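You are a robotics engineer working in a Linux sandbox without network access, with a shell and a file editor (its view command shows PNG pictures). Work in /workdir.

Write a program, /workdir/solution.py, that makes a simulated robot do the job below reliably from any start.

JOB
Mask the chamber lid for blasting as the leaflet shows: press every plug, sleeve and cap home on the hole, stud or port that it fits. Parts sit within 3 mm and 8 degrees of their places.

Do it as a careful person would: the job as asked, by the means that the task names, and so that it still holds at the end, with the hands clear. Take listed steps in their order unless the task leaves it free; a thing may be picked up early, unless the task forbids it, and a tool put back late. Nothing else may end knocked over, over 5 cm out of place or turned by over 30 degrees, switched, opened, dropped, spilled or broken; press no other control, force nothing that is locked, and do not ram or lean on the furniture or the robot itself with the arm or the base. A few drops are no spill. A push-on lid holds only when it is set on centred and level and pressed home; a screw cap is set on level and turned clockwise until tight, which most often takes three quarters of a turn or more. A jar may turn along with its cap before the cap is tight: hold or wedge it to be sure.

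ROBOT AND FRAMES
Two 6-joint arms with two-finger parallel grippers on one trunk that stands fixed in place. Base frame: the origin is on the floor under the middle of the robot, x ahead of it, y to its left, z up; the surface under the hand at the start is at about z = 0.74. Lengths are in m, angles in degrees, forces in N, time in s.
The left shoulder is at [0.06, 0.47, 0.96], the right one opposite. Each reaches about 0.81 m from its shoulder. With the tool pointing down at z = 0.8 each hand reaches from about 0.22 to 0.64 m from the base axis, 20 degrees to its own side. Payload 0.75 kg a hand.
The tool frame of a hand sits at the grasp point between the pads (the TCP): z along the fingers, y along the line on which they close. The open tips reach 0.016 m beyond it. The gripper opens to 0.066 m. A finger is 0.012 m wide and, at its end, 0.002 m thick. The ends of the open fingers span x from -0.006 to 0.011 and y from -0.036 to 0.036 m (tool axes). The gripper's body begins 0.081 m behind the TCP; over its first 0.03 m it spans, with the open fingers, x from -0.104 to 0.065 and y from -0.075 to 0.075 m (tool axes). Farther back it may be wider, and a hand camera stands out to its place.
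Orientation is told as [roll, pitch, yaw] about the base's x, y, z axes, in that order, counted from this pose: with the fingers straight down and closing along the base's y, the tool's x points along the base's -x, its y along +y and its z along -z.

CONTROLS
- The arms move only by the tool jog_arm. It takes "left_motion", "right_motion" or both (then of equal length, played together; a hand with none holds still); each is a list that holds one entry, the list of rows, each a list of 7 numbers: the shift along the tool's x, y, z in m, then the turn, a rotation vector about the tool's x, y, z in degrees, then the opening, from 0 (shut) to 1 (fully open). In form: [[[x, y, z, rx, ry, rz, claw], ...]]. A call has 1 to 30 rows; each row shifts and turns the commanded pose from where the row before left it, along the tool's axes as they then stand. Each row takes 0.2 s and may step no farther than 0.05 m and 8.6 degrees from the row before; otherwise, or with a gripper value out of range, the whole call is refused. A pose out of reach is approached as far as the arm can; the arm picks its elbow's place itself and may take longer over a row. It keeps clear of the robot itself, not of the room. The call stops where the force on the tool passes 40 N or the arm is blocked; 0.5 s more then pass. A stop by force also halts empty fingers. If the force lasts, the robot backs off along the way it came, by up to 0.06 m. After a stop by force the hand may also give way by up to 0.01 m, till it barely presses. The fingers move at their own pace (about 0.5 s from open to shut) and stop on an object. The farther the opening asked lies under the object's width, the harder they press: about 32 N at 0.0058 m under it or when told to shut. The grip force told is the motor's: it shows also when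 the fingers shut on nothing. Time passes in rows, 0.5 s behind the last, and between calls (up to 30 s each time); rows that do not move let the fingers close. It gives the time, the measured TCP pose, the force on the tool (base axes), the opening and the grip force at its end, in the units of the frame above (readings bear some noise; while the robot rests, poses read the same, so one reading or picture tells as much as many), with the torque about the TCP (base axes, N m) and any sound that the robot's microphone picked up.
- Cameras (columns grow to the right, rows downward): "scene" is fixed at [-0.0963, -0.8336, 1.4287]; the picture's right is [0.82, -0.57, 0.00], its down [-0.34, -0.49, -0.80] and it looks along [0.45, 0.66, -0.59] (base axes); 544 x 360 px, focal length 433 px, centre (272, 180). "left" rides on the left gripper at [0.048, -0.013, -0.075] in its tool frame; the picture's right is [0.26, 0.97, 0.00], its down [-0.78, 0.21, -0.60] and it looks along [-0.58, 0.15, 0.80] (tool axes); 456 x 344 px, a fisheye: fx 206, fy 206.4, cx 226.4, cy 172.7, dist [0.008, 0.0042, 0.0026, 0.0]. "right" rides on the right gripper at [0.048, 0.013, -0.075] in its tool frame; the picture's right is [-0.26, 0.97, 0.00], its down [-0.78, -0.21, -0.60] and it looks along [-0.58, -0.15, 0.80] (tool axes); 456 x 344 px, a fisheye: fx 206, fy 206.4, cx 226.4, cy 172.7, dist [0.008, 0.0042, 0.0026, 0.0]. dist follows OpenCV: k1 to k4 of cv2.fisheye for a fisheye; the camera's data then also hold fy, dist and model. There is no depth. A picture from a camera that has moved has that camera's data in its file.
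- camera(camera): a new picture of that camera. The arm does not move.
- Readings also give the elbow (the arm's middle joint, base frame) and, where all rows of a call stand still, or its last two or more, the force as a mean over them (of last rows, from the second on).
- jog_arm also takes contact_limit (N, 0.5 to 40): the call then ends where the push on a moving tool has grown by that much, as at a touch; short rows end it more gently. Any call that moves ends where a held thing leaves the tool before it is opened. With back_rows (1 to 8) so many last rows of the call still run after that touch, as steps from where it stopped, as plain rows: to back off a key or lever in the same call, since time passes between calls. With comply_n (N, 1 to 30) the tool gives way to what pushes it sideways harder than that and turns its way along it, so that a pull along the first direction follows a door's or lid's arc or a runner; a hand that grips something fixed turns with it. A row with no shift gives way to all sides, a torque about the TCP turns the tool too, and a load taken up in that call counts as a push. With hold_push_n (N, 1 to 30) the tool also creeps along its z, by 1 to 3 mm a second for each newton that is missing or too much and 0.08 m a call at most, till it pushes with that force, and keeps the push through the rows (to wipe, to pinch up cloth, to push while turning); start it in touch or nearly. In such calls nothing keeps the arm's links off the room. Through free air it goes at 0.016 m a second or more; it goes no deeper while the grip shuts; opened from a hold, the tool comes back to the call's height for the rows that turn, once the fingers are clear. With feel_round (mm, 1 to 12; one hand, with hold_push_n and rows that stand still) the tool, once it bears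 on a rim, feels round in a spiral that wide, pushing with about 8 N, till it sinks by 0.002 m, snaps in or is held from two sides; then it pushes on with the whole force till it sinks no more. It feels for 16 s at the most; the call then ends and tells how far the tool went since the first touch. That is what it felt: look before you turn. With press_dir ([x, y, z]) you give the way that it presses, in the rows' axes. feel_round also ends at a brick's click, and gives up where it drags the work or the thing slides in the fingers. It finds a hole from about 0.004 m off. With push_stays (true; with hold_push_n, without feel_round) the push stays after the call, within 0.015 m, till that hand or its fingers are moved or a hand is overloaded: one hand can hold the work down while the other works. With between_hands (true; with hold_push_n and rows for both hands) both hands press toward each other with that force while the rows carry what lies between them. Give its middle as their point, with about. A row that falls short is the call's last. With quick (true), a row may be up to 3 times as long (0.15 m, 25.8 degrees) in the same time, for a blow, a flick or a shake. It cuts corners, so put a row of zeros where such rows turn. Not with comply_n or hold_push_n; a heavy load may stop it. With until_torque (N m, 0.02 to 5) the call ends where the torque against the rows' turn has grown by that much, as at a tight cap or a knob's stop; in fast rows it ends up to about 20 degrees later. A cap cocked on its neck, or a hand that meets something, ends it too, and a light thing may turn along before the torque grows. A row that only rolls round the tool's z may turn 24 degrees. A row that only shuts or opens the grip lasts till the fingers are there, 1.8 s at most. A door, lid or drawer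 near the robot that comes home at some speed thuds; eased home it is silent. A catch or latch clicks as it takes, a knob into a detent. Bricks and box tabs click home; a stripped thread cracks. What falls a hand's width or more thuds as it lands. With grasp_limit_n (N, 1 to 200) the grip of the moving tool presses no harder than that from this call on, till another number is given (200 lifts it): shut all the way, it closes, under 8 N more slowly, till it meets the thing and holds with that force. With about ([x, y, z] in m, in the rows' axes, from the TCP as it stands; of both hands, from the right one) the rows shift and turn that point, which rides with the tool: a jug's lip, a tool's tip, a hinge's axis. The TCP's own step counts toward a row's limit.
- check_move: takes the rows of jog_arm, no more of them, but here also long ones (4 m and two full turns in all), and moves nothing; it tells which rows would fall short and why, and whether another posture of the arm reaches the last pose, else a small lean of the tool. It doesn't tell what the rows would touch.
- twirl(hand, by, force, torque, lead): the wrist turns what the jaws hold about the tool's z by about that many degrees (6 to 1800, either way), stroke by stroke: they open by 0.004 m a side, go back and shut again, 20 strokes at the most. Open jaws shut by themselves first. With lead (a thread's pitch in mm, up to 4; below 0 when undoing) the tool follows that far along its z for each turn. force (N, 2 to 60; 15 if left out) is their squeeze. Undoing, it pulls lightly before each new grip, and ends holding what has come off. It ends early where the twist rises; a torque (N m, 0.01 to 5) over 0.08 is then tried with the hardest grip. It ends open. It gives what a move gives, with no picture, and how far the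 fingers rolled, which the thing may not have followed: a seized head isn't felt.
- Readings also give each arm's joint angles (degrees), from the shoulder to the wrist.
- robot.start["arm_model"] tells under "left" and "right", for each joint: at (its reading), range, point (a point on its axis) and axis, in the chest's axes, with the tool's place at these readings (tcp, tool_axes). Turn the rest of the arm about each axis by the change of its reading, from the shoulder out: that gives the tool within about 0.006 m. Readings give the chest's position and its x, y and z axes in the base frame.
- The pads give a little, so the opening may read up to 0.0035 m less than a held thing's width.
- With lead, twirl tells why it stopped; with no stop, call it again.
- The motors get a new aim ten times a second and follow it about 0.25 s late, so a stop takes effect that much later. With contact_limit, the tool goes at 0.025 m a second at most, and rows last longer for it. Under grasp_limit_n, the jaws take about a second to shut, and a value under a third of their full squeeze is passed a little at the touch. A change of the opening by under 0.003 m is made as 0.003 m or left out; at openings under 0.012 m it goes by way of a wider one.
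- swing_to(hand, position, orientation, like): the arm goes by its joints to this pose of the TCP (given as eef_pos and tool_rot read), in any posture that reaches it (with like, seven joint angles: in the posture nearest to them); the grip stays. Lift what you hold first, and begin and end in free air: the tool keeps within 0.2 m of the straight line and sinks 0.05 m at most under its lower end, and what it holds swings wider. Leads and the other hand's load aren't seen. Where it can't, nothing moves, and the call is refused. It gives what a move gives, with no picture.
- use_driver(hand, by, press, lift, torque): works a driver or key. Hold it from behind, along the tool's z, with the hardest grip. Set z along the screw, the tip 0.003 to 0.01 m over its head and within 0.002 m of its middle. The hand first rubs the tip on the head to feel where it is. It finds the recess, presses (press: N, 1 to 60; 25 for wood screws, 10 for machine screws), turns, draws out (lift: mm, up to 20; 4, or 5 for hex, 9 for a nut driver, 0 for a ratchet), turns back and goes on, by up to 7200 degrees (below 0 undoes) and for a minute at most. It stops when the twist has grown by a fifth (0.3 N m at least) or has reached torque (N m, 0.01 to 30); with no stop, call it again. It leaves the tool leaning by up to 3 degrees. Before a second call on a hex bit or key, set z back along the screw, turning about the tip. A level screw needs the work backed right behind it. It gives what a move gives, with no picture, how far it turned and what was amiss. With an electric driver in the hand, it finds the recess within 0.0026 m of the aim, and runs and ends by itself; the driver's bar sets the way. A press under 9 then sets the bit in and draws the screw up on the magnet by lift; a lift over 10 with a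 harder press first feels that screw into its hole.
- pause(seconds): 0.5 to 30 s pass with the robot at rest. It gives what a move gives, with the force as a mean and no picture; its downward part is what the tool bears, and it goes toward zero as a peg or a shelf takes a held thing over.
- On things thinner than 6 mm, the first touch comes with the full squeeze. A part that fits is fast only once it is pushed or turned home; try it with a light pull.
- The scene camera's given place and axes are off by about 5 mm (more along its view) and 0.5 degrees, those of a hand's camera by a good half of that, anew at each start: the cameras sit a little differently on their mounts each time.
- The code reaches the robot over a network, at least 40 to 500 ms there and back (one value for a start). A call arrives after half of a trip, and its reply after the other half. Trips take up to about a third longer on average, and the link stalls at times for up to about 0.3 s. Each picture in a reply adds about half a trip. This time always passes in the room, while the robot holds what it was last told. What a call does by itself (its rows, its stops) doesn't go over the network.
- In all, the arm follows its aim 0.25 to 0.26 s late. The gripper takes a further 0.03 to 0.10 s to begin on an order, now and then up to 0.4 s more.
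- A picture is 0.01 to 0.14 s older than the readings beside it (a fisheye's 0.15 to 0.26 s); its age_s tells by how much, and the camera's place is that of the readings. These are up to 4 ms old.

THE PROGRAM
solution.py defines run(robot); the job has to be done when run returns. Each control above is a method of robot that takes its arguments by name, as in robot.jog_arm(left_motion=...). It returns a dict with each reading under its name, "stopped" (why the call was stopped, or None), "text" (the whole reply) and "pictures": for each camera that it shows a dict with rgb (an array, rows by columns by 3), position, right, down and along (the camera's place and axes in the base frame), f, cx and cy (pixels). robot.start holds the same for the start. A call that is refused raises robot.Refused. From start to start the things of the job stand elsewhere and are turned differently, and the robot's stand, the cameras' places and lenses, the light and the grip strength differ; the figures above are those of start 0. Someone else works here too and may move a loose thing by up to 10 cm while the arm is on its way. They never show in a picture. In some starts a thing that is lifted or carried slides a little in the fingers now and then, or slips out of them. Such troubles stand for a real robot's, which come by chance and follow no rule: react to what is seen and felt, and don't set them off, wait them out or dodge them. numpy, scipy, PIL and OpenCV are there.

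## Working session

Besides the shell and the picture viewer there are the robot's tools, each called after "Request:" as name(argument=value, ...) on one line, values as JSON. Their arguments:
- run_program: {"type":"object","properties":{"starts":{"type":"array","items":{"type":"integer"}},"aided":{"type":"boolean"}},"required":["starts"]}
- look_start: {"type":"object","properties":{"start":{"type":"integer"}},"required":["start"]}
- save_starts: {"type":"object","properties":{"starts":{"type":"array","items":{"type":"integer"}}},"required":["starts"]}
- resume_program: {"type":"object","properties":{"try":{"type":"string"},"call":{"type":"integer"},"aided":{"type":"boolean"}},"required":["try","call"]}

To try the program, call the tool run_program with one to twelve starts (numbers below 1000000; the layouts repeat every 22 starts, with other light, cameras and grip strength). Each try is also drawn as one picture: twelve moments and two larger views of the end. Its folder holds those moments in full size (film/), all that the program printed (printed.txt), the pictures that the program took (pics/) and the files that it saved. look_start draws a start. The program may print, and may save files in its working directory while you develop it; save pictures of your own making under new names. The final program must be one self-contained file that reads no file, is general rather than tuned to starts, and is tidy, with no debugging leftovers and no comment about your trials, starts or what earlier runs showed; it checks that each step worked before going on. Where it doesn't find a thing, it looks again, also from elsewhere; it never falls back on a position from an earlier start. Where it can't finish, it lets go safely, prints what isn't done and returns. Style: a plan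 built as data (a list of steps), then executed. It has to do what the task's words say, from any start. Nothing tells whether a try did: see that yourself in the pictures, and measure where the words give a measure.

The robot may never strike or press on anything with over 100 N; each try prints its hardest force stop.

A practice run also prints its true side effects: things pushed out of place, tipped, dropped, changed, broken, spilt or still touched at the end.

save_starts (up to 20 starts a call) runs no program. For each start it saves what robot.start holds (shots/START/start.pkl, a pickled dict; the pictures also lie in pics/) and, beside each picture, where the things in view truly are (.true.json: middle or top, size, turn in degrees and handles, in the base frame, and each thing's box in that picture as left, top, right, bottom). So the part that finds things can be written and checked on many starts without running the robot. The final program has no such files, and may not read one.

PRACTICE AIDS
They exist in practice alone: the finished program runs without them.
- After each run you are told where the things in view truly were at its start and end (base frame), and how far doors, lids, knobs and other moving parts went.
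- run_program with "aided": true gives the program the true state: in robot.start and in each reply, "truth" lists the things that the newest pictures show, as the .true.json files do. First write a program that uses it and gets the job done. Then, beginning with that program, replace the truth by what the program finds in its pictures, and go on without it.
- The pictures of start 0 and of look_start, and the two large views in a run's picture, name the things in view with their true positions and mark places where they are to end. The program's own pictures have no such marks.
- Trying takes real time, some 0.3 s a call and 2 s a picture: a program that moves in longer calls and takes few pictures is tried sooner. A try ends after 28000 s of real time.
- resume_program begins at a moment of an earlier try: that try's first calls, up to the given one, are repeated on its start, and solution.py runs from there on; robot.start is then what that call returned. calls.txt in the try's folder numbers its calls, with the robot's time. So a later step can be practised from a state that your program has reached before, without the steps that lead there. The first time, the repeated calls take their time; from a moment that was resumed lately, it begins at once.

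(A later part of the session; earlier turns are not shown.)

```bash
cd /workdir && cat src/50_planner.py && cat src/25_parts.py
```

```text
# ---------------------------------------------------------------- choosing grips and regrasps

JAW_SLACK = 10 * MM
HOVER = 35 * MM
SNUG = 3 * MM
PRESS_ROOM = 25 * MM
HOP_COST = 2.0
STROKE = 45 * MM
# Where a raking fingertip starts: how far behind the part's middle and below its top, as shares; and the drawback.
RAKE_STARTS = ((1.6, 0.3, 0), (1.0, 0.15, 1), (0.5, 0.05, 2.5), (0, 0, 4))


@dataclass(eq=False)
class Grips:
    """Ways to hold a part: the tool's frames in the part's, and the drawbacks.

    `openings` are those that the jaws come and go with, on the bench and at a seat.
    """
    frames: np.ndarray
    openings: np.ndarray
    costs: np.ndarray


def openings_for(kind, grip, width):
    """On the bench the jaws must clear all of the part, at a seat only the width that they hold."""
    whole = 2 * abs(apply(inverse(grip), kind.points)[:, 1]).max() + 6 * MM
    return np.round([max(whole, width + JAW_SLACK), width + JAW_SLACK], 4)


@functools.cache
def grips_for(kind):
    """Grips across a part that keep the pads off any wider flange, and end to end on long round parts."""
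    found = []
    width = next(2 * piece[:, 1].max() for piece in kind.pieces if piece[:, 2].max() > kind.hold)
    flanges = [solid for solid in piece_solids(kind, np.eye(4)) if 2 * solid[1][1] > width]

    def pads(depth):
        return TOOL_DOWN @ frame(None, [-PAD_MIDDLE, 0, depth - FINGER_TIP])

    for pitch, (depth, cost) in itertools.product(np.arange(-150, 151, 5) * DEG, ((5 * MM, 0), (2.5 * MM, 0.25))):
        if kind is SLOT_PLUG and abs(pitch) < 62 * DEG:
            depth /= 3.5  # Fingertips that reach farther past the flange would land on the slot's collar.
        G = shifted(spun(EY, pitch) @ pads(depth), kind.hold * EZ)
        if not flanges or Space(flanges).distance(apply(G, finger_skins(width)[:4])).min() > 0.4 * MM:
            cost += 0.25 * (pitch > 0) + 0.6 * (abs(pitch) > 62 * DEG and depth < 4 * MM)
            found.append((G, openings_for(kind, G, width), cost))
    if kind.tall:
        for sense, (depth, cost) in itertools.product((1, -1), ((4 * MM, 2.5), (2 * MM, 3.5))):
            G = shifted(spun(EX, sense * 90 * DEG) @ pads(depth), kind.middle)
            found.append((G, openings_for(kind, G, 2 * kind.half[2]), cost))
    return Grips(*(np.array(column) for column in zip(*found)))


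@functools.cache
def thumbs_for(kind):
    """Ways to set an edge of the shut fingertips on the middle of a part's top."""
    found = []
    for spin, pitch in itertools.product((0,) if kind.round else range(0, 180, 30), range(-50, 51, 10)):
        edge = frame(None, [FINGER[0, 2 if pitch < 0 else 1], 0, FINGER_TIP])
        G = shifted(spun(EZ, spin * DEG) @ spun(EY, pitch * DEG) @ TOOL_DOWN @ inverse(edge), kind.top)
        found += [(G, (0.0, 0.0), (pitch / 60) ** 2)] * (pitch != 0)
    return Grips(*(np.array(column) for column in zip(*found)))


def strain(q):
    """How awkward these joint angles are: near the end of the reach, near a straight wrist or near a limit."""
    return ((np.maximum(80 * DEG - q[..., 2], 0) / (50 * DEG)) ** 2
            + (np.maximum(32 * DEG - q[..., 4], 0) / (16 * DEG)) ** 2
            + (np.maximum(abs(q[..., 3::2]) - 135 * DEG, 0) ** 2).sum(-1) / (25 * DEG) ** 2)


class Station:
    """A place where a part rests or is to rest, with all the frames of the part that will do as well."""

    def __init__(self, kind, pose, seat=None, cost=0.0, skews=(0,)):
        self.kind, self.pose, self.seat, self.cost = kind, pose, seat, cost
        self.up = pose[:3, 2] if seat else EZ
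        turns = spun(EZ, np.arange(0, 360, 10 if kind.round else 180) * DEG)
        pivot = frame(None, apply(pose, kind.hold * EZ))
        self.frames = np.vstack([pivot @ spun(EZ, skew * DEG) @ inverse(pivot) @ pose @ turns for skew in skews])
        self.drawbacks = np.repeat([(skew / 16) ** 2 for skew in skews], len(turns))
        self.tables = None

    def openings(self, grips):
        return grips.openings[:, 1 if self.seat else 0]

    def holds(self, arm, space, grips, lenient=False):
        """For each grip, the cost of the best way to have it here (or inf), and the part's frame then."""
        tools = self.frames @ grips.frames[:, None]
        lean = np.arccos(np.clip(-tools[..., 2, 2], -1, 1))
        slope = np.arcsin(np.minimum(abs(tools[..., :3, 1] @ self.up), 1))
        g, f = np.nonzero((lean < (74 if lenient else 66) * DEG) & (slope < 23 * DEG))
        q = arm.joints(tools[g, f])
        above = arm.joints(hover_over(tools[g, f], self.up))
        reached = abs(above - q).max(1) < 45 * DEG
        g, f, q = g[reached], f[reached], q[reached]
        gap, openings = np.zeros(len(g)), self.openings(grips)[g]
        for opening in np.unique(openings):
            same = openings == opening
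            gap[same] = space.arm_gap(arm.side, q[same] + arm.offsets, opening, SNUG)
        costs = np.full(lean.shape, np.inf)
        costs[g, f] = ((lean[g, f] / (55 * DEG)) ** 2 + (slope[g, f] / (14 * DEG)) ** 2 + strain(q)
                       + self.drawbacks[f] + np.where(gap > -3 * MM * lenient, (1 - gap / SNUG) ** 2, np.inf))
        if self.seat:
            costs[g, f] += self.clumsiness(arm, tools[g, f], q, lean[g, f])
        return costs.min(1), self.frames[costs.argmin(1)]

    def clumsiness(self, arm, tools, q, lean):
        """What makes fine work at a seat hard: a stretched arm, no reach left for pressing, a flat view of a slot."""
        cramped = np.isnan(arm.joints(shifted(tools, -PRESS_ROOM * self.up))[:, 0])
        return ((np.maximum(60 * DEG - q[:, 2], 0) / (10 * DEG)) ** 2 + 1.5 * cramped
                + (np.maximum(lean - 35 * DEG, 0) / (11 * DEG)) ** 2 * (not self.kind.round))


def hover_over(tools, up):
    """Tool frames above these, and drawn back a little along the fingers."""
    return shifted(tools, HOVER * up - 0.01 * (tools[..., :3, 2] - (tools[..., :3, 2] @ up)[..., None] * up))


@dataclass
class Hop:
    """One arm takes the part, in one grip of a certain width, from `pose` to a station."""
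    side: str
    grip: np.ndarray
    width: float
    opening: float
    pose: np.ndarray
    target: Station


def find_route(arms, space, start, goal, stops, whims):
    """The cheapest chain of hops from one station to another by way of any of the stops, and its cost.

    `whims` are further costs for each arm and grip.
    """
    grips, stations = grips_for(start.kind), [start, goal, *stops]
    for station in stations:
        station.tables = station.tables or [station.holds(arms[side], space, grips) for side in SIDES]
    costs = np.array([[cost for cost, _ in station.tables] for station in stations])
    both = (costs[:, None] + costs[None] + grips.costs + whims).reshape(len(stations), len(stations), -1)
    hop_costs = both.min(2) + HOP_COST + [station.cost for station in stations]
    totals, before = dijkstra(hop_costs, indices=0, return_predecessors=True)
    route, at = [], 1
    while before[at] >= 0:
        side, g = np.unravel_index(both[before[at], at].argmin(), costs.shape[1:])
        source = stations[before[at]]
        route.insert(0, Hop(SIDES[side], grips.frames[g], grips.openings[g, 1] - JAW_SLACK, source.openings(grips)[g],
                            source.tables[side][1][g], stations[at]))
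        at = before[at]
    return route, totals[1]


def tool_turns(slope, step):
    """Turns of the tool on a grid, with the line of the jaws sloping by up to so many degrees; slopes; pitches."""
    grid = np.meshgrid(np.arange(0, 360, 5 * step), np.arange(-slope, slope + 1, 6), np.arange(-57, 58, 3 * step))
    yaw, slope, pitch = (angles.ravel() * DEG for angles in grid)
    return spun(EZ, yaw) @ spun(EX, slope) @ spun(EY, pitch) @ TOOL_DOWN, slope, pitch


def tightness(gap):
    return np.where(gap > -2.5 * MM, 1.5 * (1 - gap / SNUG) ** 2, np.inf)


def rough_grip(arms, space, part):
    """The best way, however askew, shallow or off centre, to get hold of a part that lies awkwardly.

    Ways like those tried before cost more. Gives the cost, the arm's side, the tool's frame and the opening.
    """
    kind, options = part.kind, [(np.inf, None, None, None)]
    turns, slope, pitch = tool_turns(24, 1)
    staleness = sum(1.5 * (turns[:, :3, 1] @ tool[:3, 1]) ** 8 * (turns[:, :3, 2] @ tool[:3, 2]) ** 2
                    for tool in part.tried)
    along = abs(turns[:, :3, 1] @ part.pose[:3, :3])
    pinches = [(along[:, 2], kind.half[2], kind.middle, 1.0)]
    if kind.round:
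        pinches += [(np.hypot(along[:, 0], along[:, 1]), kind.half[0], kind.hold * EZ, 0.0)]
    else:
        pinches += [(along[:, k], kind.half[k], kind.hold * EZ, 1.0 - k) for k in range(2)]
    for (cosine, half, centre, cost), rise, aside in itertools.product(pinches, (0, 2.5, 5), (0, -11, 11, -22, 22)):
        opening = 2 * (half + abs(aside) * MM) + JAW_SLACK
        costs = (cost + (rise / 3) ** 2 + (aside / 16) ** 2 + (half * np.tan(slope) / (3.5 * MM)) ** 2
                 + (half / (4 * MM)) ** 2 * (1 / np.maximum(cosine, 0.01) ** 2 - 1) + (pitch / (60 * DEG)) ** 2)
        use = np.flatnonzero((costs < 7) & (opening < FULL_OPENING + 3 * MM))
        costs += staleness
        tools = shifted(turns[use] @ frame(None, [-PAD_MIDDLE, 0, 2.5 * MM - FINGER_TIP]), apply(part.pose, centre)
                        + rise * MM * EZ + aside * MM * unit(turns[use, :3, 1] * [1, 1, 0]))
        opening = min(opening, FULL_OPENING)
        for side, arm in arms.items():
            q = arm.joints(tools)
            good = np.flatnonzero(abs(arm.joints(hover_over(tools, EZ)) - q).max(1) < 45 * DEG)
            good = good[costs[use][good] < min(option[0] for option in options)]
            gap = space.arm_gap(side, q[good] + arm.offsets, opening, SNUG)
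            totals = costs[use][good] + 0.4 * strain(q[good])
            best = np.argsort(totals + tightness(gap))[:400]
            gap = np.minimum(gap[best], space.closing_gap(tools[good[best]], opening, 0 if aside else 2 * half, SNUG))
            totals = totals[best] + tightness(gap)
            if len(best):
                options.append((totals.min(), side, tools[good[best[totals.argmin()]]], opening))
    return min(options, key=lambda option: option[0])


def headroom(arms, space, place):
    """The most room that a hand can have with its fingertips at a place."""
    tools = shifted(tool_turns(12, 2)[0] @ frame(None, [-PAD_MIDDLE, 0, -FINGER_TIP]), place)
    gaps = [-0.03]
    for side, arm in arms.items():
        q = arm.joints(tools)
        gaps += list(space.arm_gap(side, q[np.isfinite(q[:, 0])] + arm.offsets, 0.03, 6 * MM))
    return max(gaps)


def thread_through(arm, space, toe, turn, places):
    """Tool frames that take a point of the tool through these places, swaying to keep clear, and the room at each."""
    sways = np.array([frame(rot(np.array(sway) * DEG)) for sway in itertools.product((0, -2, 2, -4, 4), repeat=3)])
    for place in places:
        tools = shifted(sways @ turn @ frame(None, -toe), place)
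        q = arm.joints(tools)
        good = np.flatnonzero(abs(arm.joints(hover_over(tools, EZ)) - q).max(1) < 45 * DEG)
        gaps = space.arm_gap(arm.side, q[good] + arm.offsets, FULL_OPENING, SNUG)
        if not len(good) or gaps.max() < -3 * MM:
            return
        best = np.argmax(gaps - 0.3 * MM * strain(q[good]) - 3 * MM * abs(sways[good] - np.eye(4)).sum((1, 2)))
        turn = frame(tools[good[best], :3, :3])
        yield tools[good[best]], gaps[best]


def best_rake(arms, space, part, whim):
    """The best stroke of one fingertip that rakes a part to where a hand has more room.

    The tip starts behind the part or, failing that, on it. Gives the cost, the arm's side and the tool's frames.
    """
    options, points = [(np.inf, None, None)], apply(part.pose, part.kind.points) - part.middle
    tall, turns = np.ptp(points[:, 2]), tool_turns(54, 1)[0]
    foot = part.middle[2] + points[:, 2].min()
    top = np.r_[part.middle[:2], (foot if foot > BENCH_Z + 5 * MM else BENCH_Z) + 0.92 * tall]
    ways = [way for way in circle(1, 16) if space.distance(top + points + 0.6 * STROKE * way).min() > 0]
    lacks = [(6 * MM - headroom(arms, space, part.middle + STROKE * way + 2 * MM * EZ)) / (2.5 * MM) for way in ways]
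    goals = sorted(zip(lacks, ways), key=lambda goal: goal[0])[:4]
    for (side, arm), sense in itertools.product(arms.items(), (1, -1)):
        toe = np.array([PAD_MIDDLE, sense * (FULL_OPENING / 2 + MM), FINGER_TIP])
        tools = shifted(turns @ frame(None, -toe), top)[sense * turns[:, 2, 1] < -0.2]
        q = arm.joints(tools)
        good = np.flatnonzero(np.isfinite(q[:, 0]))
        roomiest = good[np.argsort(-space.arm_gap(side, q[good] + arm.offsets, FULL_OPENING, ROOMY))[:20:7]]
        for (lack, way), (back, down, cost), k in itertools.product(goals, RAKE_STARTS, roomiest):
            if lack + cost < min(option[0] for option in options):
                start = top - back * (-points @ way).max() * way - down * tall * EZ
                places = start + np.outer(np.linspace(0, STROKE, 8), way)
                stroke = list(thread_through(arm, space, toe, frame(tools[k, :3, :3]), places))
                if len(stroke) > 3:
                    frames, gaps = zip(*stroke)
                    cost += lack + len(places) - len(stroke) + 0.5 * (1 - min(gaps) / SNUG) ** 2 + whim()
                    options.append((cost, side, np.array(frames)))
    return min(options, key=lambda option: option[0])


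# ---------------------------------------------------------------- the parts
# A part's frame: z up as it sits on the lid, origin where the mouth of its seat then lies.

def turned(*rings):
    """Corner points of a convex body of revolution, given as (height, radius) in mm."""
    return np.vstack([circle(radius * MM, 40, z * MM) for z, radius in rings])


def boxed(*layers):
    """Corner points of a convex stack of rectangles, given as (height, half x, half y) in mm."""
    return np.array([[sx * x, sy * y, z] for z, x, y in layers for sx in (1, -1) for sy in (1, -1)]) * MM


def plug(tip, stem, flange, head):
    return [turned((-11, tip), (-6, stem), (0, stem)), turned((0, flange), (2.8, flange)),
            turned((2.8, head), (18.2, head), (18.9, head - 0.7))]


def cup(radius, height):
    return [turned((0, radius), (height - 0.7, radius), (height, radius - 0.7))]


@dataclass(eq=False)
class Kind:
    """A kind of part. The pads take it at the height `hold`.

    `rests` are the turns (degrees about x and y) in which it can lie. It meets its seat `entry` above home,
    and stands there by itself once it is in by `bite`.
    """
    name: str
    colour: str
    pieces: list
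    hold: float
    rests: tuple
    entry: float
    bite: float = 3.2 * MM
    round: bool = True

    def __post_init__(self):
        self.points = np.vstack(self.pieces)
        self.middle = (self.points.min(0) + self.points.max(0)) / 2
        self.half = self.points.max(0) - self.middle
        self.tip, self.top = (self.middle + sense * self.half[2] * EZ for sense in (-1, 1))
        self.tall = self.round and self.half[2] > self.half[0]
        self.end_for_end = frame(rot(np.pi * EY), 2 * self.middle)

    @property
    def proud(self):
        """The same kind without the stem that a hole hides."""
        return replace(self, pieces=self.pieces[-2:])

    def resting(self, rest, yaw, place):
        """The part's frame as it lies in this way with its middle over a place on a level top."""
        T = spun(EZ, yaw) @ spun(EX, rest[0] * DEG) @ spun(EY, rest[1] * DEG)
        return shifted(T, place - np.r_[apply(T, self.middle)[:2], apply(T, self.points)[:, 2].min()])


PLUG_RESTS = ((0, 95.5), (0, 180), (0, 0))
SMALL_PLUG = Kind("small plug", "green", plug(1.75, 3.0, 7.5, 6.0), 11 * MM, PLUG_RESTS, 11 * MM)
LARGE_PLUG = Kind("large plug", "blue", plug(3.75, 5.05, 9.5, 8.0), 11 * MM, PLUG_RESTS, 11 * MM)
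SLEEVE = Kind("sleeve", "white", cup(7.1, 26.1), 17 * MM, ((0, 90), (0, 0)), 22 * MM)
SLOT_PLUG = Kind("slot plug", "orange", [boxed((-9.2, 4.9, 16.9), (-7, 5.6, 18), (0, 5.6, 18)),
                                         boxed((0, 9.6, 21.8), (2.8, 9.6, 21.8)),
                                         boxed((2.8, 5.2, 12.9), (16.7, 5.2, 12.9))],
                 1.4 * MM, ((0, 106), (0, 59), (0, 0), (0, 180), (65, 0), (123, 0)), 9 * MM, 1 * MM, round=False)
WIDE_CAP = Kind("wide cap", "red", cup(23.5, 14), 7 * MM, ((0, 0), (0, 90)), 7.5 * MM)
NARROW_CAP = Kind("narrow cap", "yellow", cup(18.5, 14), 7 * MM, ((0, 0), (0, 90)), 7.5 * MM)
CAPS = (WIDE_CAP, NARROW_CAP)
KINDS = (SMALL_PLUG, LARGE_PLUG, SLEEVE, SLOT_PLUG, *CAPS)


def hull_edges(flat):
    """Indices of a convex hull's corners in their order, and the outward normals of the edges from them."""
    order = cv2.convexHull(flat.astype(np.float32), returnPoints=False).ravel()
    along = np.roll(flat[order], -1, 0) - flat[order]
    return order, unit(along[:, ::-1] * [1, -1])


def outline(pieces, T, spacing=1.0 * MM):
    """Points of the silhouette of convex pieces whose frame in the camera's is T, and the way out at each."""
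    aimed = frame(turn_onto(T[:3, 3], EZ)) @ T

    def flatten(points):
        seen = apply(aimed, points)
        return seen[:, :2] / seen[:, 2:] * aimed[2, 3]

    hulls = [(piece, flat, *hull_edges(flat)) for piece, flat in ((p, flatten(p)) for p in pieces)]
    points, ways = [], []
    for piece, flat, order, normals in hulls:
        loop = np.r_[order, order[0]]
        length = np.r_[0, np.cumsum(np.linalg.norm(np.diff(flat[loop], axis=0), axis=1))]
        at = np.arange(spacing / 2, length[-1], spacing)
        own = np.stack([np.interp(at, length, piece[loop, k]) for k in range(3)], 1)
        edge, before, after = (np.searchsorted(length, (at + d) % length[-1]) - 1 for d in (0, -spacing, spacing))
        keep = (normals[before] * normals[after]).sum(1) > 0.5
        probe = flatten(own) + 0.5 * spacing * normals[edge]
        for other, other_flat, other_order, other_normals in hulls:
            if other is not piece:
                depth = ((probe[:, None] - other_flat[other_order]) * other_normals).sum(2).max(1)
                keep &= depth > 0.3 * spacing
        points.append(own[keep])
        ways.append(np.c_[normals[edge], np.zeros(len(at))][keep] @ aimed[:3, :3])
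    return np.vstack(points), np.vstack(ways)


HUES = {"red": (-1, 0.13), "orange": (0.13, 0.6), "yellow": (0.6, 2)}


def hue_of(rgb):
    """From 0 for red to 1 for yellow."""
    return (rgb[..., 1] - rgb[..., 2]) / np.maximum(rgb[..., 0] - rgb[..., 2], 10)


def colour_score(rgb, colour):
    """From 0 to 1: how much these pixels have the colour of that kind of part."""
    r, g, b = np.moveaxis(rgb, -1, 0)
    top = rgb.max(-1) + 12

    def ramp(value, low, high):
        return np.clip((value - low) / (high - low), 0, 1)

    if colour == "green":
        return ramp((g - np.maximum(r, b)) / top, 0.04, 0.3)
    if colour == "blue":
        depth = (b - g) / top
        mat = np.median(np.r_[depth[((b - r) / top > 0.25) & (depth < 0.32)], [0.2] * 500])
        return ramp(depth, mat + 0.08, mat + 0.25)
    if colour == "white":
        return ramp(rgb.min(-1) / top, 0.55, 0.75) * ramp(top, 70, 110)
    hue, (low, high) = hue_of(rgb), HUES[colour]
    glare = 0.5 * ramp(r, 225, 245)
    return ramp((r - b) / top, 0.1, 0.4) * ramp(hue, low - 0.1, low) * ramp(high + glare - hue, -0.2, -0.1)


def part_edges(picture, colour, pixels, normals, reach):
    """Offsets along the normals at which the part gives way to something else, and which are sound."""
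    steps = np.arange(-reach - 2.5, reach + 2.51, 0.5)
    line = pixels[:, None] + steps[:, None] * normals[:, None]
    rgb = picture.sample(picture.smooth, line)
    own = np.maximum(picture.sample(picture.score(colour), line), 0.45 * np.clip((39 - rgb.max(2)) / 25, 0, 1))
    contrast = np.linalg.norm(rgb[:, 3:-6] - rgb[:, 6:-3], axis=2)
    strength = np.sqrt(contrast) * np.maximum(own[:, :-9] + own[:, 1:-8] - own[:, 8:-1] - own[:, 9:], 0) / 2
    steps = steps[4:-5] + 0.25
    best = (strength * np.exp(-0.25 * (steps / reach) ** 2)).argmax(1)
    offsets, sound = steps[best], strength[np.arange(len(best)), best] > 1.4
    steps = np.arange(-1.5, 1.51, 0.25)
    for _ in range(2):
        line = pixels[:, None] + (offsets[:, None] + steps)[..., None] * normals[:, None]
        profile = picture.sample(picture.sharp, line) ** GAMMA
        inner, outer = profile[:, :2].mean(1), profile[:, -2:].mean(1)
        share = ((profile - outer[:, None]) * (inner - outer)[:, None]).sum(2)
        share /= ((inner - outer) ** 2).sum(1)[:, None] + 1e-9
        crossing = steps[0] + 0.25 * (np.clip(2 * share - 0.5, 0, 1).sum(1) - 0.5)
        offsets = offsets + crossing
    return offsets, sound & (abs(crossing) < 0.4) & picture.shows(pixels + offsets[:, None] * normals)


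def spread_about(T, pivot, turns, shifts):
    """Covariance of a twist of T, given spreads (degrees, mm) about and along the axes of another frame."""
    D = inverse(T) @ pivot
    R, lever = D[:3, :3], np.cross(np.eye(3), D[:3, 3])
    A = np.block([[R, np.zeros((3, 3))], [lever @ R, R]]) * np.r_[np.array(turns) * DEG, np.array(shifts) * MM]
    return A @ A.T


def fit_part(pictures, kind, guess, spread, reaches=(6, 4, 3, 2, 2)):
    """Fits a part's outline in pictures, starting from `guess`, whose covariance is `spread`.

    Gives the part's frame and the share of its visible outline that agrees.
    """
    prior, pose = np.linalg.inv(spread), guess
    for reach in reaches:
        slopes, misses, visible = [], [], 0
        for picture in pictures:
            T = inverse(picture.pose) @ pose
            points, ways = outline(kind.pieces, T)
            pixels = picture.pixel(apply(T, points))
            normals = unit(picture.pixel(apply(T, points + 1e-4 * ways)) - pixels)
            offsets, sound = part_edges(picture, kind.colour, pixels, normals, reach)
            clear = picture.shows(pixels)
            slopes.append(edge_slopes(picture, T, points, normals)[sound & clear])
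            misses.append(offsets[sound & clear])
            visible += clear.sum()
        J, offsets = np.vstack(slopes), np.concatenate(misses)
        drift, step = untwist(inverse(guess) @ pose), np.zeros(6)
        for scale in (reach, reach / 2, reach / 4):
            weights = 1 / (1 + ((offsets - J @ step) / scale) ** 2) ** 2 / max(0.5, reach / 4) ** 2
            step = np.linalg.solve(J.T @ (J * weights[:, None]) + prior, J.T @ (weights * offsets) - prior @ drift)
        pose = pose @ twist(step)
    return pose, (abs(offsets - J @ step) < 0.7).sum() / max(visible, 25 * len(pictures))


def bore_darkness(picture, end):
    """How much darker than the lip below it the middle of a sleeve's end is: near 0 if that end is closed.

    `end` lies in that face with z into the sleeve. Gives None where the picture does not show the face well.
    """
    eye = apply(inverse(end), picture.pose[:3, 3])
    up, across = np.mgrid[10:-15:-0.5, -2:2.1:0.5] * MM
    pixels = picture.project(apply(end @ spun(EZ, np.arctan2(eye[1], eye[0])), np.stack([up, across, 0 * up], -1)))
    if unit(eye)[2] > -0.25 or not picture.shows(pixels).all():
        return None
    red, _, blue = cv2.GaussianBlur(picture.sample(picture.sharp, pixels), (0, 0), 2).mean(1).T
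    behind = min(red[-4:].sum() / (blue[-4:].sum() + 1), 0.6)
    white = np.maximum(red - behind * blue, 0)[:-8] / (1 - behind)
    return float(((white - np.minimum.accumulate(white)) / (white + 15)).max())


def lip_shadow(picture, kind, middle):
    """How much darker it is within the lip of a flat-lying cap than on it: near 0 if its closed side is up.

    Gives None where the picture does not show the far side of the cap's face.
    """
    top, spokes = middle + kind.half[2] * EZ, circle(kind.half[0], 24)
    spokes = spokes[spokes @ (picture.pose[:3, 3] - top) < 0]
    pixels = picture.project(top + spokes[:, None] * np.linspace(0.96, 0.57, 16)[:, None])
    light = picture.sample(picture.smooth, pixels).sum(2)[picture.shows(pixels).all(1)]
    if len(light) < 5:
        return None
    return float(np.median((1 - light / (np.maximum.accumulate(light, 1) + 1)).max(1)))
```

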